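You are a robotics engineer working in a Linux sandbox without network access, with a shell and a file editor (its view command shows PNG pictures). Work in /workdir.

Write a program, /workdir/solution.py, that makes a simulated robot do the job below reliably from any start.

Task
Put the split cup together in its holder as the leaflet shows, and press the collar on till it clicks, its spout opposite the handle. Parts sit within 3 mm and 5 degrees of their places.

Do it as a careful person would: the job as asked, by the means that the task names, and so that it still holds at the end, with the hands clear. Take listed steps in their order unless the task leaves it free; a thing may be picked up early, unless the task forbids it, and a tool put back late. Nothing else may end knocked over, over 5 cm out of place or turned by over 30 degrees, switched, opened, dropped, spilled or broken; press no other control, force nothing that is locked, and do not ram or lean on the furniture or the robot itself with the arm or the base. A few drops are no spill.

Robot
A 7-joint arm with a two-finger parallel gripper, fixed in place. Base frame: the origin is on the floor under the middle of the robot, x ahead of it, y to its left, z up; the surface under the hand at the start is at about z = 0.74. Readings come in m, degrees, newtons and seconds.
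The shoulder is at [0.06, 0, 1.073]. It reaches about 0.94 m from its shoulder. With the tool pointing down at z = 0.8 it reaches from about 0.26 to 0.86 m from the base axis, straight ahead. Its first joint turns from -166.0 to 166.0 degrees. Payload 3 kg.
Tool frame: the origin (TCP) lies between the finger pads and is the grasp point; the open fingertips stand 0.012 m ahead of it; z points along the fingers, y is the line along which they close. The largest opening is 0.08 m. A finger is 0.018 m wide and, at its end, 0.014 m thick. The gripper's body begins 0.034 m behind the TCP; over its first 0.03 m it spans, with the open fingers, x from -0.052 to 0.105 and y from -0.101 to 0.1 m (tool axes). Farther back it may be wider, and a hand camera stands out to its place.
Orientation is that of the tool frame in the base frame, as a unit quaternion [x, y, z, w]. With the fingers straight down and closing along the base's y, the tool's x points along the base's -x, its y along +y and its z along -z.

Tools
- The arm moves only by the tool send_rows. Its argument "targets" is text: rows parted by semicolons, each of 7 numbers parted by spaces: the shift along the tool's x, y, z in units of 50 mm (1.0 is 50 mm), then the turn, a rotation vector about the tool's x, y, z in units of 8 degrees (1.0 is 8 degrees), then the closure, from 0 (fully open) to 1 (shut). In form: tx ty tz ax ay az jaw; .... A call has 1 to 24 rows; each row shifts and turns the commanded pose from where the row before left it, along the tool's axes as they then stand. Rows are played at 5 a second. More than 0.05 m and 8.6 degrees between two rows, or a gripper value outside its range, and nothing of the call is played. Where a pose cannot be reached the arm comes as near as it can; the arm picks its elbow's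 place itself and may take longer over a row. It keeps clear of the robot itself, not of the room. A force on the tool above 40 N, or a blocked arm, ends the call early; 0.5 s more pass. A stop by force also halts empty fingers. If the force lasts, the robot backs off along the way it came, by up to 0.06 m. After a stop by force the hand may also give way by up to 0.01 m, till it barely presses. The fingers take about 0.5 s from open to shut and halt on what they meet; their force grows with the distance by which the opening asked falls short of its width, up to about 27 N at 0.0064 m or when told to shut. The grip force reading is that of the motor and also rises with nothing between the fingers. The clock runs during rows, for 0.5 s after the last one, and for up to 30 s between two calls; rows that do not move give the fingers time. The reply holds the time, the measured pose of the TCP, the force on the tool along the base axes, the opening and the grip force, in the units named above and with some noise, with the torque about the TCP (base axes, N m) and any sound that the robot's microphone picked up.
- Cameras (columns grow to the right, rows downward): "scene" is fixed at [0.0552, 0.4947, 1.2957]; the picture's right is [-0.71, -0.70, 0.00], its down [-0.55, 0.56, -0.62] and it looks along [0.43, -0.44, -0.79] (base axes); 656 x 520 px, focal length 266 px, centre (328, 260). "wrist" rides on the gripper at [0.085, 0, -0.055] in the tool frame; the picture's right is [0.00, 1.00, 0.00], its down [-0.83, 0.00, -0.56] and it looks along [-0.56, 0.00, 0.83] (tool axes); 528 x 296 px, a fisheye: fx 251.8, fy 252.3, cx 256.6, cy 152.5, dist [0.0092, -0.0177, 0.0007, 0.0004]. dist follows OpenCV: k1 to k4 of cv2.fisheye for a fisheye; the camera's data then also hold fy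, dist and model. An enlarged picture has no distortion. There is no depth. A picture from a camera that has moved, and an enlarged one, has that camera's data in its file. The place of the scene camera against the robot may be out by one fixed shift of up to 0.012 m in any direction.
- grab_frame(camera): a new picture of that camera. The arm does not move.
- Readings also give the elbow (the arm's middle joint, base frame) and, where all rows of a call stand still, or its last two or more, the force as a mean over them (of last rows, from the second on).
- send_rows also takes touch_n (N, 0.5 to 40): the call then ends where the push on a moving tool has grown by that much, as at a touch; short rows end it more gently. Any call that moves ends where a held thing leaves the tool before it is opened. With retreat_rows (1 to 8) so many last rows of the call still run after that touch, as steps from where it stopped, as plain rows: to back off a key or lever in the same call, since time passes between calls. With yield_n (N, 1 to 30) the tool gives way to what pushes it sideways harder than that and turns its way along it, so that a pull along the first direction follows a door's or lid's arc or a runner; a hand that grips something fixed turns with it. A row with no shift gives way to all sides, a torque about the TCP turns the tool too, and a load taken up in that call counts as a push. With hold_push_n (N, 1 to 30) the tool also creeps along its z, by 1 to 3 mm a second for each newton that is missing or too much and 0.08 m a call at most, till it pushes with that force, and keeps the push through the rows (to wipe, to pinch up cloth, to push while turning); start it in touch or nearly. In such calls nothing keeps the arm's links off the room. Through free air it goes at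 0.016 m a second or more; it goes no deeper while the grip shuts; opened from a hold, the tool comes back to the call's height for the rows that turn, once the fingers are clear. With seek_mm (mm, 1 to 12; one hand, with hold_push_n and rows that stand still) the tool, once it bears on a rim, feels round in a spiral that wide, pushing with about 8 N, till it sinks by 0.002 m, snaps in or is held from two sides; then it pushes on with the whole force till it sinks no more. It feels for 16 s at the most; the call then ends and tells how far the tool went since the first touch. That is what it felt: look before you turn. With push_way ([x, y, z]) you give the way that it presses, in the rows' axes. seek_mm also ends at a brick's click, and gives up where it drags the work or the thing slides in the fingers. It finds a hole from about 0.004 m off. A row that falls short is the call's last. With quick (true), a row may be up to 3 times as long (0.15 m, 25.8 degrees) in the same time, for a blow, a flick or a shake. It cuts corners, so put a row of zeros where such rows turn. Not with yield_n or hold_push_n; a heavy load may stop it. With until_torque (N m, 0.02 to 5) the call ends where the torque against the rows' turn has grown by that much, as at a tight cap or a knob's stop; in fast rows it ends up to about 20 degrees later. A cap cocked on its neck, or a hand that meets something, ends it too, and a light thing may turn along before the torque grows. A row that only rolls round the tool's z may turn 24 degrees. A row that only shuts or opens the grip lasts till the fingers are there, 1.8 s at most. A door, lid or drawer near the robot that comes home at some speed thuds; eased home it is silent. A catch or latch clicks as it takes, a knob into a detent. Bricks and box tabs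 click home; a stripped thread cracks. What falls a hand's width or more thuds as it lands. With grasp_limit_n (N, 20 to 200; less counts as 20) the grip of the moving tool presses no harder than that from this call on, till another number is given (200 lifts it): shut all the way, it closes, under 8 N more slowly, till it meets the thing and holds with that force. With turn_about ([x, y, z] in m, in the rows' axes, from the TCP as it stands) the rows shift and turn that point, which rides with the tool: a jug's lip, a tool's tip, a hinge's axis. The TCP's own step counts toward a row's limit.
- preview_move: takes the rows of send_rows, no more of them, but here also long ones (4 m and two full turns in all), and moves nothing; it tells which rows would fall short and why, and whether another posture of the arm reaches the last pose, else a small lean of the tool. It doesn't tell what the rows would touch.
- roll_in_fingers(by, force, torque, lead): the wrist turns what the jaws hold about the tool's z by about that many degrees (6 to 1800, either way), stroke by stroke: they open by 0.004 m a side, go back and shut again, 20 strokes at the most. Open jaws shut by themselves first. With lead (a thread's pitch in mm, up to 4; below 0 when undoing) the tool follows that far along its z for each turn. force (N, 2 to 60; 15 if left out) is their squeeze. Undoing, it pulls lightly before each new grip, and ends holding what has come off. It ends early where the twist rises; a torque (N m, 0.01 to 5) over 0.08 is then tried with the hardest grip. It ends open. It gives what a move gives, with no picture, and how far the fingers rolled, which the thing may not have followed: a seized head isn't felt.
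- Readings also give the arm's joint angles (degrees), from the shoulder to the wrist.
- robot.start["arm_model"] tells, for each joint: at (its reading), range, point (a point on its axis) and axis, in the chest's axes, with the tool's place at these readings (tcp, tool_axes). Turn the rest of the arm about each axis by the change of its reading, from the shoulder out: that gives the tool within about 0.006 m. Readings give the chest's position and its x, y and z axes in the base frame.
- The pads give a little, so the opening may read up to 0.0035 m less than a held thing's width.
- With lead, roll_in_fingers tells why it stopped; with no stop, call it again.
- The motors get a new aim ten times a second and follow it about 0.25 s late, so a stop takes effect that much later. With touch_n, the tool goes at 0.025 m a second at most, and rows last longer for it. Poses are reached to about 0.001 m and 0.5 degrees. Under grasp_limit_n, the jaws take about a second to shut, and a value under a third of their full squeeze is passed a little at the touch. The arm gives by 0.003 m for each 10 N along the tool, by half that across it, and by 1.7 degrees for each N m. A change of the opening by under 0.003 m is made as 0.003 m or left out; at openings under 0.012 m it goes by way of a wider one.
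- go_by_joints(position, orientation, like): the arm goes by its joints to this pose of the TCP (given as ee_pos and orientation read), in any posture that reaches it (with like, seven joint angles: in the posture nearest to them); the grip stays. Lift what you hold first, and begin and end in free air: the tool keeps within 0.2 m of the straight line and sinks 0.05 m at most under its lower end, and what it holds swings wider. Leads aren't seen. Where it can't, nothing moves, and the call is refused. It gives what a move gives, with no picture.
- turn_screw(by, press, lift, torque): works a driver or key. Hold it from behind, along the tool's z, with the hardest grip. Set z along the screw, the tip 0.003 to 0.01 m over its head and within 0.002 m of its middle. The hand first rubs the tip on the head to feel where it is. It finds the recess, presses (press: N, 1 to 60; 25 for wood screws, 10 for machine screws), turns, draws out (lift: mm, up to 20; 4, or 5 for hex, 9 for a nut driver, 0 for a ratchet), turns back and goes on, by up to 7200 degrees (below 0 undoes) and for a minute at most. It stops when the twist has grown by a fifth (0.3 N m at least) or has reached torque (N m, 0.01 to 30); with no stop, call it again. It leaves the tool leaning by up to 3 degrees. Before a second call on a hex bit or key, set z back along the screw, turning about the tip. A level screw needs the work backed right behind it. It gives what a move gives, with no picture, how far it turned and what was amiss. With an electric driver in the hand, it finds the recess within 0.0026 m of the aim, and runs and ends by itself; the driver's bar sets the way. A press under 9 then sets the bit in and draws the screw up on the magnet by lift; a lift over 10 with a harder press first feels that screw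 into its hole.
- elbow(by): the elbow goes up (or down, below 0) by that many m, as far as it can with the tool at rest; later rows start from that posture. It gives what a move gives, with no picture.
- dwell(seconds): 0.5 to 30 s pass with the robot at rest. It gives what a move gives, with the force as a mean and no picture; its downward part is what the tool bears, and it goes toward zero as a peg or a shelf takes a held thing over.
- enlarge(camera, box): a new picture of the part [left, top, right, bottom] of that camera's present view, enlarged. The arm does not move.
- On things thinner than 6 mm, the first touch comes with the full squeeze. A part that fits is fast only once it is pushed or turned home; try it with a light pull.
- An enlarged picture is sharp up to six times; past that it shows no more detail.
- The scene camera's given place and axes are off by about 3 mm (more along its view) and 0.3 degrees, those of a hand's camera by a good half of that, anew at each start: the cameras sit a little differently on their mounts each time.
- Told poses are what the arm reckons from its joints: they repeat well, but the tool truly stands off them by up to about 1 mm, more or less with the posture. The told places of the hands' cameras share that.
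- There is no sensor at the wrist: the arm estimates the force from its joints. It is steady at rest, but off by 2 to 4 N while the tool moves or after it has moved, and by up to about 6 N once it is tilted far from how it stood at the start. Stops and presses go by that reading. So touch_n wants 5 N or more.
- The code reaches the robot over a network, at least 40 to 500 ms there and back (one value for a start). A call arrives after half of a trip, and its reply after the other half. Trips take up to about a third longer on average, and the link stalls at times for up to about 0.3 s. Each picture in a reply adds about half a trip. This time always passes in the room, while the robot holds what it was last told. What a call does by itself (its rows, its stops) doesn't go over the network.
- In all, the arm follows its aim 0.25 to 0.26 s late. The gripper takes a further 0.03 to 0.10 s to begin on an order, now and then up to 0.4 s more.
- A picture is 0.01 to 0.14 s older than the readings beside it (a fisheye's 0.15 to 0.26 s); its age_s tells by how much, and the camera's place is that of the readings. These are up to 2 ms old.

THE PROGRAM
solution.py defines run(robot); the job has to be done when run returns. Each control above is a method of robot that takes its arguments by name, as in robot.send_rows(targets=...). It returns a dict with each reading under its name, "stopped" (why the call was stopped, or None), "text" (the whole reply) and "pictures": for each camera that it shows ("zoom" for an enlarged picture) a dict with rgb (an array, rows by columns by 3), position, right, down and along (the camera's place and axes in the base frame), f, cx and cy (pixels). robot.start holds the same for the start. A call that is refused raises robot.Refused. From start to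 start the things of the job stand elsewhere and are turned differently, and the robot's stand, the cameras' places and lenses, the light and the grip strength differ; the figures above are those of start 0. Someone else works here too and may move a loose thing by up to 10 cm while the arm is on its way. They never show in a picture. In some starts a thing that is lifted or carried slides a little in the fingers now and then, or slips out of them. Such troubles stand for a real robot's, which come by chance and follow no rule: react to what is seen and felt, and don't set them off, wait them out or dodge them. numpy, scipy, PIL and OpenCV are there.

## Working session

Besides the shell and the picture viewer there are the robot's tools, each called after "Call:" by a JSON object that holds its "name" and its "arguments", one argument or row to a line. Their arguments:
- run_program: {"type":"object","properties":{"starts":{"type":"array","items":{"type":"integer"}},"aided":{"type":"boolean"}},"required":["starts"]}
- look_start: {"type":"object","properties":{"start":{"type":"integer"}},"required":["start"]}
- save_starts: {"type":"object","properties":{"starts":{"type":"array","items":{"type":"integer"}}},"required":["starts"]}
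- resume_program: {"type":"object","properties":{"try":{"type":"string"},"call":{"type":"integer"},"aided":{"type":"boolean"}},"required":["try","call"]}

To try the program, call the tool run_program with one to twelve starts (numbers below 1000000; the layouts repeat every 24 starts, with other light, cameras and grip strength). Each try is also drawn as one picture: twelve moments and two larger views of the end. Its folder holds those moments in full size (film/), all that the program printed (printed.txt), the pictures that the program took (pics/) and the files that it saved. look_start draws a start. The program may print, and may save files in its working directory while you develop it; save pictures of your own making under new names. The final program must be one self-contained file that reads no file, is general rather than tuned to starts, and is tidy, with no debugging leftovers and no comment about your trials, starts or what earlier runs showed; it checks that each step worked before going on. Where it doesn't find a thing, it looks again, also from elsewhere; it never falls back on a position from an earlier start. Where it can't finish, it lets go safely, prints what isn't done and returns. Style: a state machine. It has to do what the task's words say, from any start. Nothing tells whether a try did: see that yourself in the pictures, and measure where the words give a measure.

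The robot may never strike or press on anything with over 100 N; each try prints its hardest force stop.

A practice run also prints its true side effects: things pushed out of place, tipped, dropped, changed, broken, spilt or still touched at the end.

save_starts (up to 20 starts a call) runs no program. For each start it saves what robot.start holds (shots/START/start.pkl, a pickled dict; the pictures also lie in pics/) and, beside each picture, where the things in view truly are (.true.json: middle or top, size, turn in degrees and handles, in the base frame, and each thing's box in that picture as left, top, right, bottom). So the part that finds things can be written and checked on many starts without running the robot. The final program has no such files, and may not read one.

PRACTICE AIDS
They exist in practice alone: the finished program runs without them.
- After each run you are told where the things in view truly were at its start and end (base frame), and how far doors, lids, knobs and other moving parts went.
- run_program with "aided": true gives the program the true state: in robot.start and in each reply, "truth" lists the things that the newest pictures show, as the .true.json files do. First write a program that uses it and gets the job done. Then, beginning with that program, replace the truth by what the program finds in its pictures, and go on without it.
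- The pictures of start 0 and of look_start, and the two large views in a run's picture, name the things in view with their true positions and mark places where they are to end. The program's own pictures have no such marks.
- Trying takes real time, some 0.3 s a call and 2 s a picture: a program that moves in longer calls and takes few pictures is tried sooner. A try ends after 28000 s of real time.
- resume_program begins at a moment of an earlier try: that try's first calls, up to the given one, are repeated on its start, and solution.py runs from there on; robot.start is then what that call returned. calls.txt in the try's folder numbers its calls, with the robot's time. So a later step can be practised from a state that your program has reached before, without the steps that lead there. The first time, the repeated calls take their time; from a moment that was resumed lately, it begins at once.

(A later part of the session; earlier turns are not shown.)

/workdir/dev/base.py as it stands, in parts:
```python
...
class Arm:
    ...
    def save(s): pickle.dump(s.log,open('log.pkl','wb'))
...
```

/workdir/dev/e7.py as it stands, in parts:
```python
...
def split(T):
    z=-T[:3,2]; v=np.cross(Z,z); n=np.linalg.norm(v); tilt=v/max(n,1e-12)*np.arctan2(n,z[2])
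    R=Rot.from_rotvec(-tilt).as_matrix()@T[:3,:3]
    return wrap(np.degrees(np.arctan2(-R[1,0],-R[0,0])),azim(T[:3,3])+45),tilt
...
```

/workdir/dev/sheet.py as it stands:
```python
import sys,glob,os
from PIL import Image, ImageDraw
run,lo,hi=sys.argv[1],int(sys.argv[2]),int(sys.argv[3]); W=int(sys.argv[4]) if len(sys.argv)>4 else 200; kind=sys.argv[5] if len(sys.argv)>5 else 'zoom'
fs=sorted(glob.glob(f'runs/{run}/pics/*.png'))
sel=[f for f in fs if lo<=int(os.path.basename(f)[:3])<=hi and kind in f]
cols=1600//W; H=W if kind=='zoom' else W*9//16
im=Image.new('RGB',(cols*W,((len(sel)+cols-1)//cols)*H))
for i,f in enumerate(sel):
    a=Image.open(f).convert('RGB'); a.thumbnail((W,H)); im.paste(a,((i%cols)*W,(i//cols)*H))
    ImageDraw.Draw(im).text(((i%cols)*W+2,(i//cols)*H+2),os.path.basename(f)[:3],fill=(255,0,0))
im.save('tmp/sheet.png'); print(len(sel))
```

Call:
{"name": "run_program", "arguments": {
  "starts": [521,522,523,524,525,526,527,528,530,531,553,556]
}}

```text
start 521: the program ran to its end; ended at 342 s after 199 calls; force stops 0; side effects: none; picture: runs/132_start521/film.png
truly, at the start (base frame, m): short divider middle [0.375, 0.523, 0.775], turned -46.0 degrees; medium divider middle [0.306, 0.456, 0.775], turned -46.0 degrees; long divider middle [0.398, 0.545, 0.775], turned -46.0 degrees; medium divider middle [0.352, 0.501, 0.775], turned -46.0 degrees; short divider middle [0.329, 0.478, 0.775], turned -46.0 degrees; slide-in handle middle [0.539, 0.519, 0.756], turned 96.0 degrees; spout collar middle [0.606, 0.3, 0.752], turned -104.0 degrees; pouring strainer middle [0.093, 0.581, 0.757], turned -45.0 degrees; slotted block middle [0.352, 0.501, 0.751], turned -46.0 degrees; drip tray middle [0.217, 0.705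, 0.747], turned -45.0 degrees; split cup body middle [0.492, 0.408, 0.777], turned -45.0 degrees; small white canvas middle [-0.013, 0.786, 0.748], turned -45.0 degrees
truly, at the end (base frame, m): short divider middle [0.466, 0.387, 0.779], turned -45.0 degrees; medium divider middle [0.502, 0.423, 0.779], turned -45.0 degrees; long divider middle [0.49, 0.412, 0.779], turned -45.0 degrees; medium divider middle [0.478, 0.399, 0.779], turned -45.0 degrees; short divider middle [0.514, 0.436, 0.779], turned -45.0 degrees; slide-in handle middle [0.544, 0.358, 0.782], turned -45.0 degrees; spout collar middle [0.487, 0.415, 0.812], turned -44.0 degrees; split cup body middle [0.493, 0.409, 0.777], turned -45.0 degrees; slotted block middle [0.352, 0.5, 0.751], turned -46.0 degrees; split cup leaflet middle [0.7, 0.62, 0.873], turned -37.0 degrees
Done: the dividers and the handle are in their seats, and the collar has clicked.

start 522: the program ran to its end; ended at 385 s after 192 calls; force stops 0; side effects: none; picture: runs/132_start522/film.png
truly, at the start (base frame, m): short divider middle [0.429, 0.51, 0.775], turned -15.0 degrees; medium divider middle [0.404, 0.417, 0.775], turned -15.0 degrees; long divider middle [0.437, 0.541, 0.775], turned -15.0 degrees; medium divider middle [0.42, 0.479, 0.775], turned -15.0 degrees; short divider middle [0.412, 0.448, 0.775], turned -15.0 degrees; slide-in handle middle [0.501, 0.218, 0.756], turned 145.0 degrees; spout collar middle [0.728, 0.251, 0.752], turned -94.0 degrees; slotted block middle [0.42, 0.479, 0.751], turned -15.0 degrees; pouring strainer middle [0.2, 0.546, 0.757], turned -45.0 degrees; split cup body middle [0.598, 0.373, 0.777], turned -45.0 degrees
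truly, at the end (base frame, m): short divider middle [0.62, 0.4, 0.779], turned 135.0 degrees; medium divider middle [0.608, 0.388, 0.779], turned 134.0 degrees; long divider middle [0.596, 0.377, 0.779], turned 135.0 degrees; medium divider middle [0.584, 0.364, 0.779], turned 135.0 degrees; short divider middle [0.572, 0.352, 0.779], turned 135.0 degrees; slide-in handle middle [0.65, 0.322, 0.782], turned -45.0 degrees; spout collar middle [0.593, 0.379, 0.812], turned -45.0 degrees; split cup body middle [0.599, 0.373, 0.777], turned -45.0 degrees; slotted block middle [0.42, 0.479, 0.751], turned -15.0 degrees; split cup leaflet middle [0.807, 0.531, 0.873], turned -39.0 degrees
Done: the dividers and the handle are in their seats, and the collar has clicked.

start 523: the program ran to its end; ended at 333 s after 206 calls; force stops 0; side effects: none; picture: runs/132_start523/film.png
truly, at the start (base frame, m): short divider middle [0.435, 0.555, 0.775], turned -34.0 degrees; medium divider middle [0.382, 0.475, 0.775], turned -34.0 degrees; long divider middle [0.452, 0.582, 0.775], turned -34.0 degrees; medium divider middle [0.417, 0.528, 0.775], turned -34.0 degrees; short divider middle [0.399, 0.502, 0.775], turned -34.0 degrees; slide-in handle middle [0.528, 0.128, 0.756], turned -60.0 degrees; spout collar middle [0.672, 0.242, 0.752], turned 77.0 degrees; pouring strainer middle [0.129, 0.546, 0.757], turned -45.0 degrees; drip tray middle [0.253, 0.67, 0.747], turned -45.0 degrees; slotted block middle [0.417, 0.528, 0.751], turned -34.0 degrees
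truly, at the end (base frame, m): short divider middle [0.549, 0.4, 0.779], turned 135.0 degrees; medium divider middle [0.537, 0.388, 0.779], turned 135.0 degrees; long divider middle [0.525, 0.377, 0.779], turned -45.0 degrees; medium divider middle [0.513, 0.365, 0.779], turned 135.0 degrees; short divider middle [0.501, 0.352, 0.779], turned 135.0 degrees; slide-in handle middle [0.579, 0.322, 0.782], turned -45.0 degrees; spout collar middle [0.522, 0.379, 0.812], turned -45.0 degrees; split cup body middle [0.528, 0.374, 0.777], turned -45.0 degrees; slotted block middle [0.417, 0.528, 0.751], turned -33.0 degrees; split cup leaflet middle [0.71, 0.588, 0.873], turned -38.0 degrees
Done: the dividers and the handle are in their seats, and the collar has clicked.

start 524: the program ran to its end; ended at 335 s after 201 calls; force stops 0; side effects: none; picture: runs/132_start524/film.png
truly, at the start (base frame, m): short divider middle [-0.006, 0.709, 0.775], turned 6.0 degrees; medium divider middle [0.004, 0.613, 0.775], turned 6.0 degrees; long divider middle [-0.01, 0.741, 0.775], turned 6.0 degrees; medium divider middle [-0.003, 0.677, 0.775], turned 6.0 degrees; short divider middle [0.001, 0.645, 0.775], turned 6.0 degrees; slide-in handle middle [0.183, 0.517, 0.756], turned 23.0 degrees; spout collar middle [0.322, 0.69, 0.752], turned 166.0 degrees; split cup body middle [0.159, 0.687, 0.777], turned 0.0 degrees; slotted block middle [-0.003, 0.677, 0.751], turned 6.0 degrees
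truly, at the end (base frame, m): short divider middle [0.155, 0.721, 0.779], turned -179.0 degrees; medium divider middle [0.155, 0.704, 0.779], turned -180.0 degrees; long divider middle [0.154, 0.688, 0.779], turned -179.0 degrees; medium divider middle [0.154, 0.67, 0.779], turned -179.0 degrees; short divider middle [0.156, 0.654, 0.779], turned -179.0 degrees; slide-in handle middle [0.231, 0.689, 0.782], turned 1.0 degrees; spout collar middle [0.15, 0.687, 0.812], turned 0.0 degrees; split cup body middle [0.159, 0.688, 0.777], turned 1.0 degrees; slotted block middle [-0.003, 0.677, 0.751], turned 7.0 degrees; split cup leaflet middle [0.172, 0.963, 0.873], turned 14.0 degrees
Done: the dividers and the handle are in their seats, and the collar has clicked.

start 525: the program ran to its end; ended at 318 s after 204 calls; force stops 0; side effects: none; picture: runs/132_start525/film.png
truly, at the start (base frame, m): short divider middle [0.403, 0.58, 0.775], turned -43.0 degrees; medium divider middle [0.337, 0.51, 0.775], turned -43.0 degrees; long divider middle [0.425, 0.603, 0.775], turned -43.0 degrees; medium divider middle [0.381, 0.556, 0.775], turned -43.0 degrees; short divider middle [0.359, 0.533, 0.775], turned -43.0 degrees; slide-in handle middle [0.375, 0.361, 0.756], turned -123.0 degrees; spout collar middle [0.66, 0.295, 0.752], turned -150.0 degrees; pouring strainer middle [0.093, 0.581, 0.757], turned -45.0 degrees; drip tray middle [0.217, 0.705, 0.747], turned -45.0 degrees; slotted block middle [0.381, 0.556, 0.751], turned -43.0 degrees
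truly, at the end (base frame, m): short divider middle [0.514, 0.435, 0.779], turned -45.0 degrees; medium divider middle [0.501, 0.424, 0.779], turned -45.0 degrees; long divider middle [0.49, 0.412, 0.779], turned -45.0 degrees; medium divider middle [0.477, 0.4, 0.779], turned -45.0 degrees; short divider middle [0.465, 0.388, 0.779], turned -45.0 degrees; slide-in handle middle [0.544, 0.358, 0.782], turned -45.0 degrees; spout collar middle [0.486, 0.415, 0.812], turned -45.0 degrees; split cup body middle [0.492, 0.409, 0.777], turned -45.0 degrees; slotted block middle [0.381, 0.556, 0.751], turned -43.0 degrees; split cup leaflet middle [0.675, 0.604, 0.873], turned -53.0 degrees
Done: the dividers and the handle are in their seats, and the collar has clicked.

start 526: the program ran to its end; ended at 341 s after 197 calls; force stops 0; side effects: none; picture: runs/132_start526/film.png
truly, at the start (base frame, m): short divider middle [0.382, 0.447, 0.775], turned -21.0 degrees; medium divider middle [0.349, 0.357, 0.775], turned -21.0 degrees; long divider middle [0.394, 0.477, 0.775], turned -21.0 degrees; medium divider middle [0.371, 0.417, 0.775], turned -21.0 degrees; short divider middle [0.36, 0.387, 0.775], turned -21.0 degrees; slide-in handle middle [0.468, 0.209, 0.756], turned -5.0 degrees; spout collar middle [0.633, 0.244, 0.752], turned 60.0 degrees; slotted block middle [0.371, 0.417, 0.751], turned -21.0 degrees; pouring strainer middle [0.129, 0.546, 0.757], turned -45.0 degrees; split cup body middle [0.528, 0.373, 0.777], turned -45.0 degrees; drip tray middle [0.253, 0.67, 0.747], turned -45.0 degrees
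truly, at the end (base frame, m): short divider middle [0.502, 0.351, 0.779], turned 136.0 degrees; medium divider middle [0.538, 0.388, 0.779], turned 136.0 degrees; long divider middle [0.525, 0.376, 0.779], turned 136.0 degrees; medium divider middle [0.513, 0.364, 0.779], turned 136.0 degrees; short divider middle [0.549, 0.4, 0.779], turned 136.0 degrees; slide-in handle middle [0.581, 0.323, 0.782], turned -44.0 degrees; spout collar middle [0.522, 0.379, 0.812], turned -44.0 degrees; split cup body middle [0.528, 0.373, 0.777], turned -44.0 degrees; slotted block middle [0.371, 0.417, 0.751], turned -21.0 degrees; split cup leaflet middle [0.744, 0.549, 0.873], turned -31.0 degrees
Done: the dividers and the handle are in their seats, and the collar has clicked.

start 527: the program ran to its end; ended at 310 s after 192 calls; force stops 0; side effects: none; picture: runs/132_start527/film.png
truly, at the start (base frame, m): short divider middle [0.019, 0.709, 0.775], turned 29.0 degrees; medium divider middle [0.065, 0.624, 0.775], turned 29.0 degrees; long divider middle [0.004, 0.737, 0.775], turned 29.0 degrees; medium divider middle [0.035, 0.681, 0.775], turned 29.0 degrees; short divider middle [0.05, 0.653, 0.775], turned 29.0 degrees; slide-in handle middle [0.393, 0.503, 0.756], turned -64.0 degrees; spout collar middle [0.376, 0.697, 0.752], turned -161.0 degrees; split cup body middle [0.209, 0.637, 0.777], turned 0.0 degrees; slotted block middle [0.035, 0.681, 0.751], turned 29.0 degrees
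truly, at the end (base frame, m): short divider middle [0.205, 0.671, 0.779], turned -180.0 degrees; medium divider middle [0.204, 0.654, 0.779], turned -180.0 degrees; long divider middle [0.204, 0.637, 0.779], turned -179.0 degrees; medium divider middle [0.205, 0.621, 0.779], turned -180.0 degrees; short divider middle [0.205, 0.603, 0.779], turned -180.0 degrees; slide-in handle middle [0.282, 0.638, 0.782], turned 0.0 degrees; spout collar middle [0.201, 0.637, 0.812], turned 0.0 degrees; split cup body middle [0.209, 0.637, 0.777], turned 0.0 degrees; slotted block middle [0.035, 0.68, 0.751], turned 29.0 degrees; split cup leaflet middle [0.184, 0.934, 0.873], turned -5.0 degrees
Done: the dividers and the handle are in their seats, and the collar has clicked.

start 528: the program ran to its end; ended at 309 s after 192 calls; force stops 0; side effects: none; picture: runs/132_start528/film.png
truly, at the start (base frame, m): short divider middle [0.355, 0.499, 0.775], turned -53.0 degrees; medium divider middle [0.279, 0.44, 0.775], turned -53.0 degrees; long divider middle [0.381, 0.518, 0.775], turned -53.0 degrees; medium divider middle [0.33, 0.479, 0.775], turned -53.0 degrees; short divider middle [0.305, 0.46, 0.775], turned -53.0 degrees; slide-in handle middle [0.503, 0.244, 0.756], turned -30.0 degrees; spout collar middle [0.593, 0.287, 0.752], turned -47.0 degrees; split cup body middle [0.457, 0.373, 0.777], turned -45.0 degrees; slotted block middle [0.33, 0.479, 0.751], turned -53.0 degrees; split cup leaflet middle [0.648, 0.547, 0.873], turned -39.0 degrees
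truly, at the end (base frame, m): short divider middle [0.429, 0.353, 0.779], turned -46.0 degrees; medium divider middle [0.466, 0.388, 0.779], turned -46.0 degrees; long divider middle [0.454, 0.377, 0.779], turned -46.0 degrees; medium divider middle [0.441, 0.365, 0.779], turned -46.0 degrees; short divider middle [0.478, 0.4, 0.779], turned -46.0 degrees; slide-in handle middle [0.508, 0.322, 0.782], turned -46.0 degrees; spout collar middle [0.451, 0.379, 0.812], turned -46.0 degrees; split cup body middle [0.457, 0.374, 0.777], turned -46.0 degrees; slotted block middle [0.33, 0.479, 0.751], turned -53.0 degrees; split cup leaflet middle [0.648, 0.547, 0.873], turned -39.0 degrees
Done: the dividers and the handle are in their seats, and the collar has clicked.

start 530: the program ran to its end; ended at 405 s after 198 calls; force stops 0; side effects: none; picture: runs/132_start530/film.png
truly, at the start (base frame, m): short divider middle [0.521, 0.583, 0.775], turned -17.0 degrees; medium divider middle [0.492, 0.491, 0.775], turned -17.0 degrees; long divider middle [0.53, 0.613, 0.775], turned -17.0 degrees; medium divider middle [0.511, 0.552, 0.775], turned -17.0 degrees; short divider middle [0.501, 0.522, 0.775], turned -17.0 degrees; slide-in handle middle [0.617, 0.281, 0.756], turned 173.0 degrees; spout collar middle [0.788, 0.326, 0.752], turned -160.0 degrees; pouring strainer middle [0.27, 0.617, 0.757], turned -45.0 degrees
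truly, at the end (base frame, m): short divider middle [0.69, 0.471, 0.779], turned 135.0 degrees; medium divider middle [0.678, 0.459, 0.779], turned 135.0 degrees; long divider middle [0.667, 0.447, 0.779], turned 135.0 degrees; medium divider middle [0.654, 0.436, 0.779], turned 135.0 degrees; short divider middle [0.643, 0.423, 0.779], turned 135.0 degrees; slide-in handle middle [0.721, 0.393, 0.782], turned -45.0 degrees; spout collar middle [0.664, 0.45, 0.812], turned -45.0 degrees; split cup body middle [0.67, 0.444, 0.777], turned -45.0 degrees; slotted block middle [0.512, 0.554, 0.751], turned -17.0 degrees; split cup leaflet middle [0.851, 0.645, 0.873], turned -62.0 degrees
Done: the dividers and the handle are in their seats, and the collar has clicked.

start 531: the program ran to its end; ended at 348 s after 201 calls; force stops 0; side effects: none; picture: runs/132_start531/film.png
truly, at the start (base frame, m): short divider middle [0.44, 0.585, 0.775], turned -22.0 degrees; medium divider middle [0.403, 0.497, 0.775], turned -22.0 degrees; long divider middle [0.452, 0.615, 0.775], turned -22.0 degrees; medium divider middle [0.428, 0.556, 0.775], turned -22.0 degrees; short divider middle [0.416, 0.526, 0.775], turned -22.0 degrees; slide-in handle middle [0.516, 0.192, 0.756], turned -122.0 degrees; spout collar middle [0.707, 0.307, 0.752], turned -117.0 degrees; split cup body middle [0.563, 0.408, 0.777], turned -45.0 degrees; slotted block middle [0.428, 0.556, 0.751], turned -22.0 degrees
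truly, at the end (base frame, m): short divider middle [0.585, 0.435, 0.779], turned 135.0 degrees; medium divider middle [0.572, 0.423, 0.779], turned 135.0 degrees; long divider middle [0.561, 0.411, 0.779], turned 135.0 degrees; medium divider middle [0.549, 0.399, 0.779], turned 135.0 degrees; short divider middle [0.537, 0.387, 0.779], turned 135.0 degrees; slide-in handle middle [0.615, 0.357, 0.782], turned -45.0 degrees; spout collar middle [0.558, 0.414, 0.812], turned -45.0 degrees; split cup body middle [0.563, 0.409, 0.777], turned -45.0 degrees; split cup leaflet middle [0.713, 0.598, 0.873], turned -41.0 degrees; slotted block middle [0.428, 0.555, 0.751], turned -22.0 degrees
Done: the dividers and the handle are in their seats, and the collar has clicked.

start 553: the program ran to its end; ended at 440 s after 251 calls; force stops 0; side effects: none; picture: runs/132_start553/film.png
truly, at the start (base frame, m): short divider middle [0.018, 0.774, 0.775], turned -9.0 degrees; medium divider middle [0.003, 0.679, 0.775], turned -9.0 degrees; long divider middle [0.023, 0.805, 0.775], turned -9.0 degrees; medium divider middle [0.013, 0.742, 0.775], turned -9.0 degrees; short divider middle [0.008, 0.711, 0.775], turned -9.0 degrees; slide-in handle middle [0.328, 0.603, 0.756], turned 172.0 degrees; spout collar middle [0.383, 0.771, 0.752], turned -176.0 degrees; pouring strainer middle [-0.195, 0.627, 0.757], turned 0.0 degrees; slotted block middle [0.013, 0.742, 0.751], turned -9.0 degrees; drip tray middle [-0.195, 0.802, 0.747], turned 0.0 degrees
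truly, at the end (base frame, m): short divider middle [0.206, 0.754, 0.779], turned 1.0 degrees; medium divider middle [0.205, 0.804, 0.779], turned 1.0 degrees; long divider middle [0.205, 0.787, 0.779], turned 1.0 degrees; medium divider middle [0.205, 0.77, 0.779], turned 1.0 degrees; short divider middle [0.204, 0.822, 0.779], turned 1.0 degrees; slide-in handle middle [0.282, 0.789, 0.782], turned 1.0 degrees; spout collar middle [0.201, 0.788, 0.812], turned 1.0 degrees; split cup body middle [0.209, 0.788, 0.777], turned 1.0 degrees; split cup leaflet middle [0.215, 1.03, 0.873], turned 15.0 degrees; slotted block middle [0.013, 0.743, 0.751], turned -9.0 degrees
Done: the dividers and the handle are in their seats, and the collar has clicked.

start 556: the program ran to its end; ended at 400 s after 212 calls; force stops 0; side effects: none; picture: runs/132_start556/film.png
truly, at the start (base frame, m): short divider middle [0.024, 0.758, 0.775], turned 1.0 degrees; medium divider middle [0.026, 0.662, 0.775], turned 1.0 degrees; long divider middle [0.024, 0.79, 0.775], turned 1.0 degrees; medium divider middle [0.025, 0.726, 0.775], turned 1.0 degrees; short divider middle [0.025, 0.694, 0.775], turned 1.0 degrees; slide-in handle middle [0.106, 0.517, 0.756], turned -70.0 degrees; spout collar middle [0.226, 0.536, 0.752], turned -2.0 degrees; pouring strainer middle [-0.195, 0.527, 0.757], turned 0.0 degrees
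truly, at the end (base frame, m): short divider middle [0.204, 0.722, 0.779], turned -179.0 degrees; medium divider middle [0.204, 0.705, 0.779], turned -179.0 degrees; long divider middle [0.205, 0.688, 0.779], turned 1.0 degrees; medium divider middle [0.204, 0.671, 0.779], turned -179.0 degrees; short divider middle [0.205, 0.654, 0.779], turned -179.0 degrees; slide-in handle middle [0.282, 0.689, 0.782], turned 1.0 degrees; spout collar middle [0.201, 0.688, 0.812], turned 0.0 degrees; split cup body middle [0.209, 0.688, 0.777], turned 1.0 degrees; slotted block middle [0.025, 0.726, 0.751], turned 1.0 degrees; split cup leaflet middle [0.19, 0.958, 0.873], turned 8.0 degrees
Done: the dividers and the handle are in their seats, and the collar has clicked.
```

```bash
cd /workdir; python3 dev/sheet.py 131_start518 0 135 260 && cp tmp/sheet.png tmp/sheet518.png; python3 dev/sheet.py 132_start553 0 400 160 && cp tmp/sheet.png tmp/sheet553.png; python3 dev/sheet.py 131_start512 0 400 160 && cp tmp/sheet.png tmp/sheet512.png; for r in runs/131_* runs/132_*; do echo $r $(wc -l < $r/calls.txt) $(grep -c enlarge $r/calls.txt) $(grep -c grab_frame $r/calls.txt) $(grep -c preview $r/calls.txt) $(grep -c elbow $r/calls.txt); done
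```

```text
23
56
50
runs/131_start509 195 48 10 0 0
runs/131_start510 212 48 10 0 0
runs/131_start511 208 49 10 0 0
runs/131_start512 223 50 11 1 0
runs/131_start513 209 49 11 0 0
runs/131_start514 215 54 11 0 0
runs/131_start515 202 48 10 0 0
runs/131_start516 196 48 10 0 0
runs/131_start517 199 49 10 0 0
runs/131_start518 247 54 11 3 1
runs/131_start519 205 49 12 0 0
runs/131_start520 195 48 10 0 0
runs/132_start521 199 48 10 0 0
runs/132_start522 192 48 10 0 0
runs/132_start523 206 50 10 0 0
runs/132_start524 201 48 10 0 0
runs/132_start525 204 49 10 0 0
runs/132_start526 197 48 10 0 0
runs/132_start527 192 48 10 0 0
runs/132_start528 192 48 10 0 0
runs/132_start530 198 48 10 0 0
runs/132_start531 201 48 10 0 0
runs/132_start553 251 56 12 2 0
runs/132_start556 212 49 11 1 0
```

View /workdir/tmp/sheet518.png

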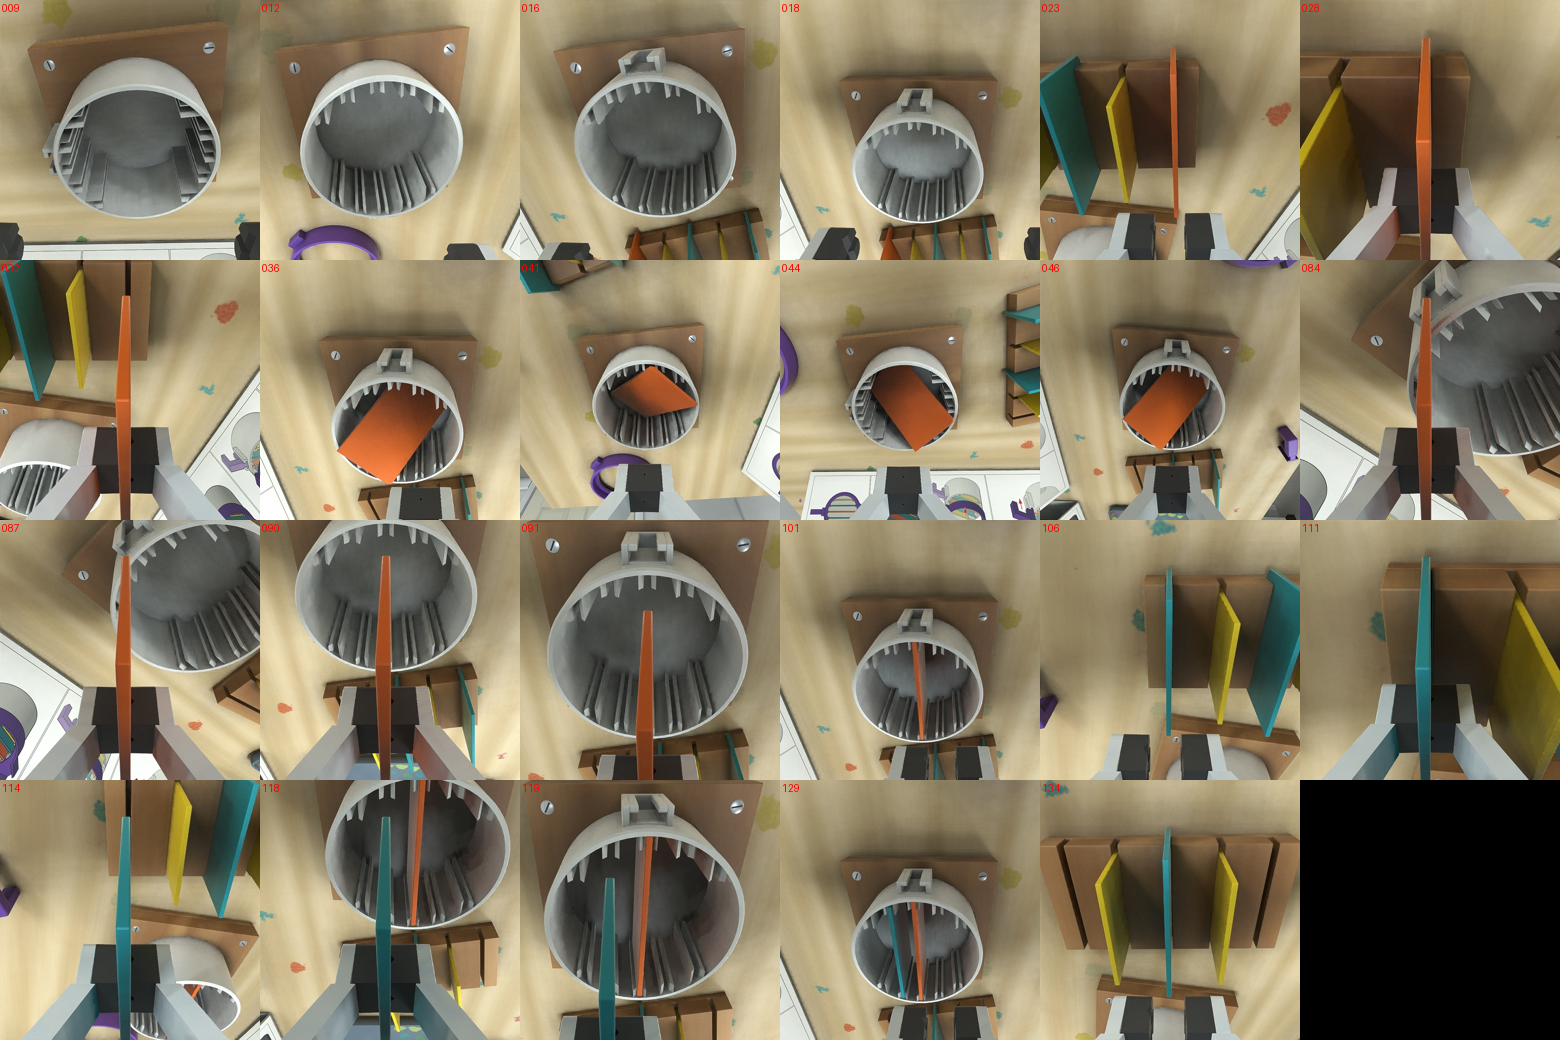

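View /workdir/tmp/sheet553.png

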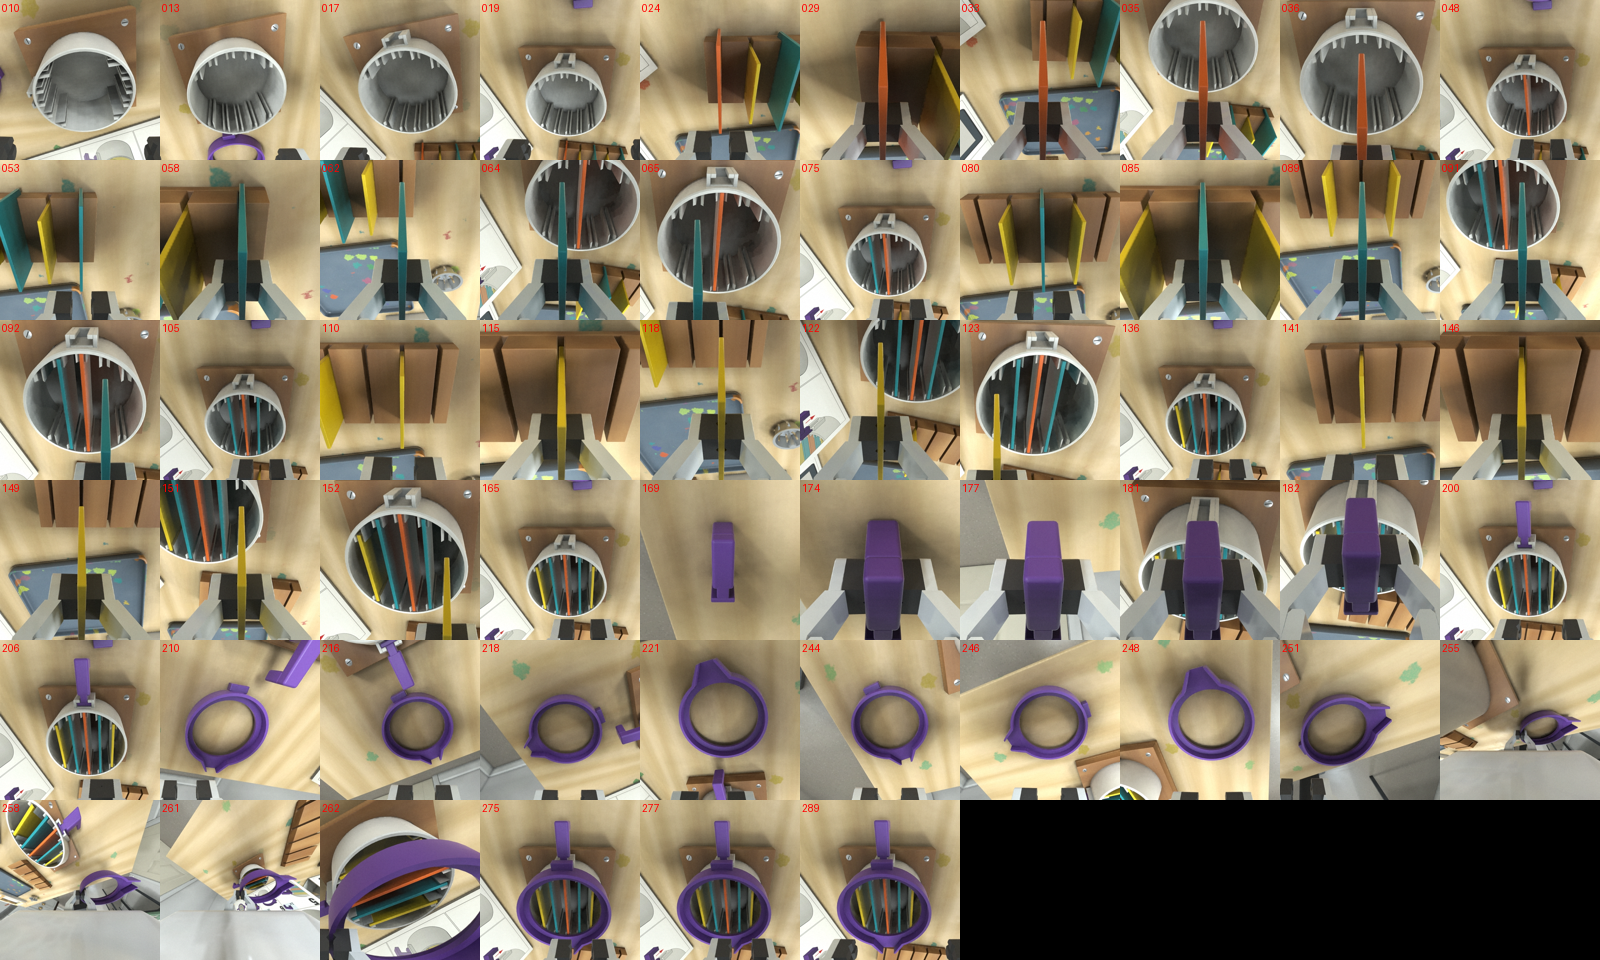

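View /workdir/tmp/sheet512.png

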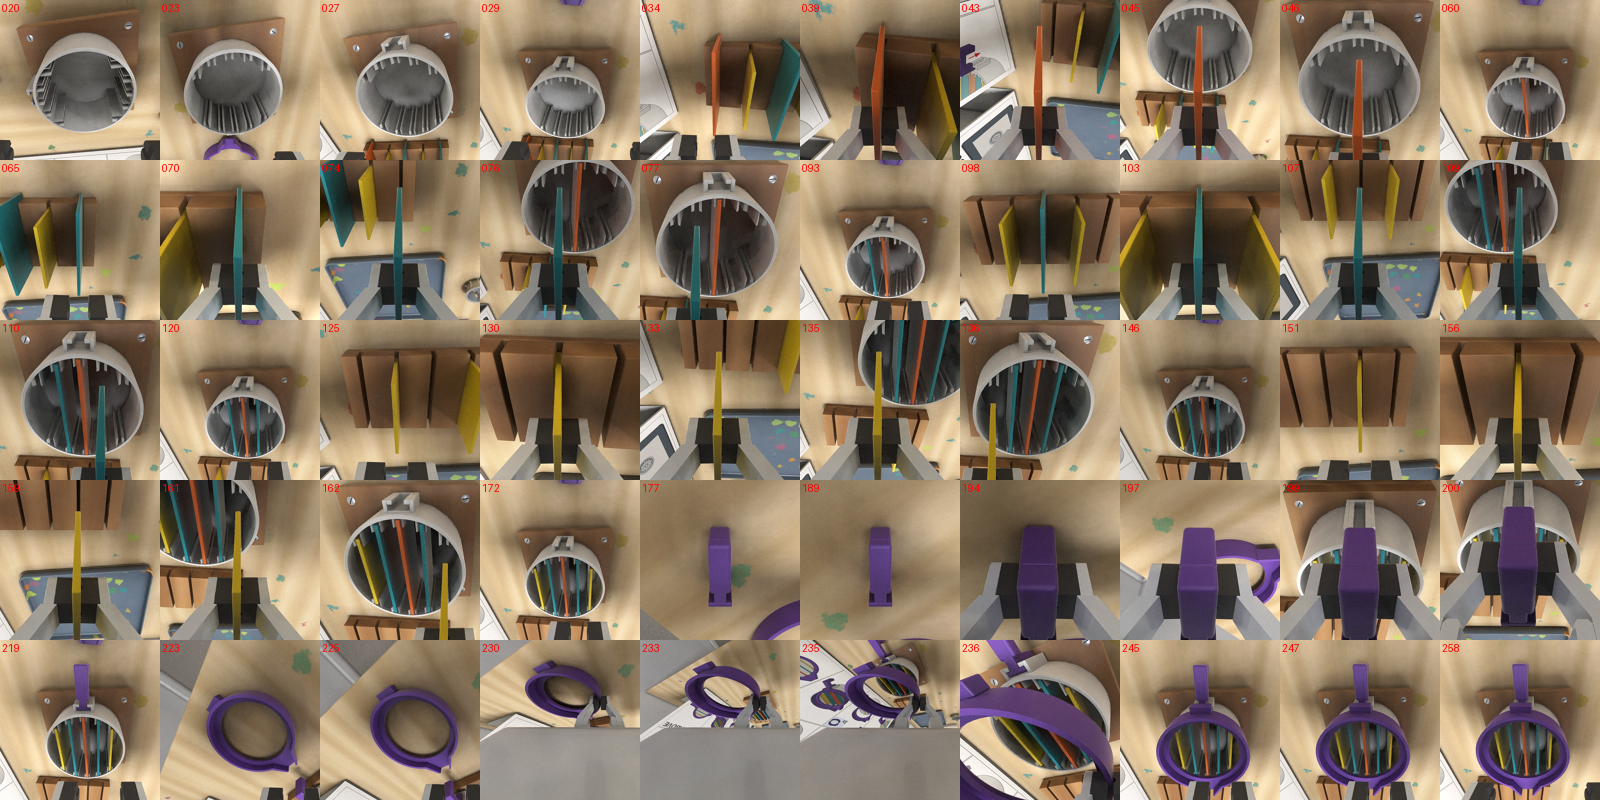

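```bash
cd /workdir && python3 dev/sheet.py 131_start514 0 400 133 && cp tmp/sheet.png tmp/sA.png; python3 dev/sheet.py 132_start523 0 400 133 && cp tmp/sheet.png tmp/sB.png; python3 - <<'E'
from PIL import Image
a,b=Image.open('tmp/sA.png'),Image.open('tmp/sB.png')
im=Image.new('RGB',(a.width,a.height+b.height)); im.paste(a,(0,0)); im.paste(b,(0,a.height)); im.save('tmp/sAB.png')
E
for r in 131_start511 131_start513 131_start517 131_start519 132_start525 132_start556; do python3 dev/sheet.py $r 0 400 94 >/dev/null; cp tmp/sheet.png tmp/s_$r.png; done; python3 - <<'E'
from PIL import Image
rs='131_start511 131_start513 131_start517 131_start519 132_start525 132_start556'.split()
ims=[Image.open(f'tmp/s_{r}.png') for r in rs]
im=Image.new('RGB',(ims[0].width,sum(i.height+8 for i in ims)))
y=0
for i in ims: im.paste(i,(0,y)); y+=i.height+8
im.save('tmp/sC.png')
E
md5sum solution.py runs/132_start556/solution.py
```

```text
54
50
40be297236258c2d014c740c9e782096  solution.py
40be297236258c2d014c740c9e782096  runs/132_start556/solution.py
```

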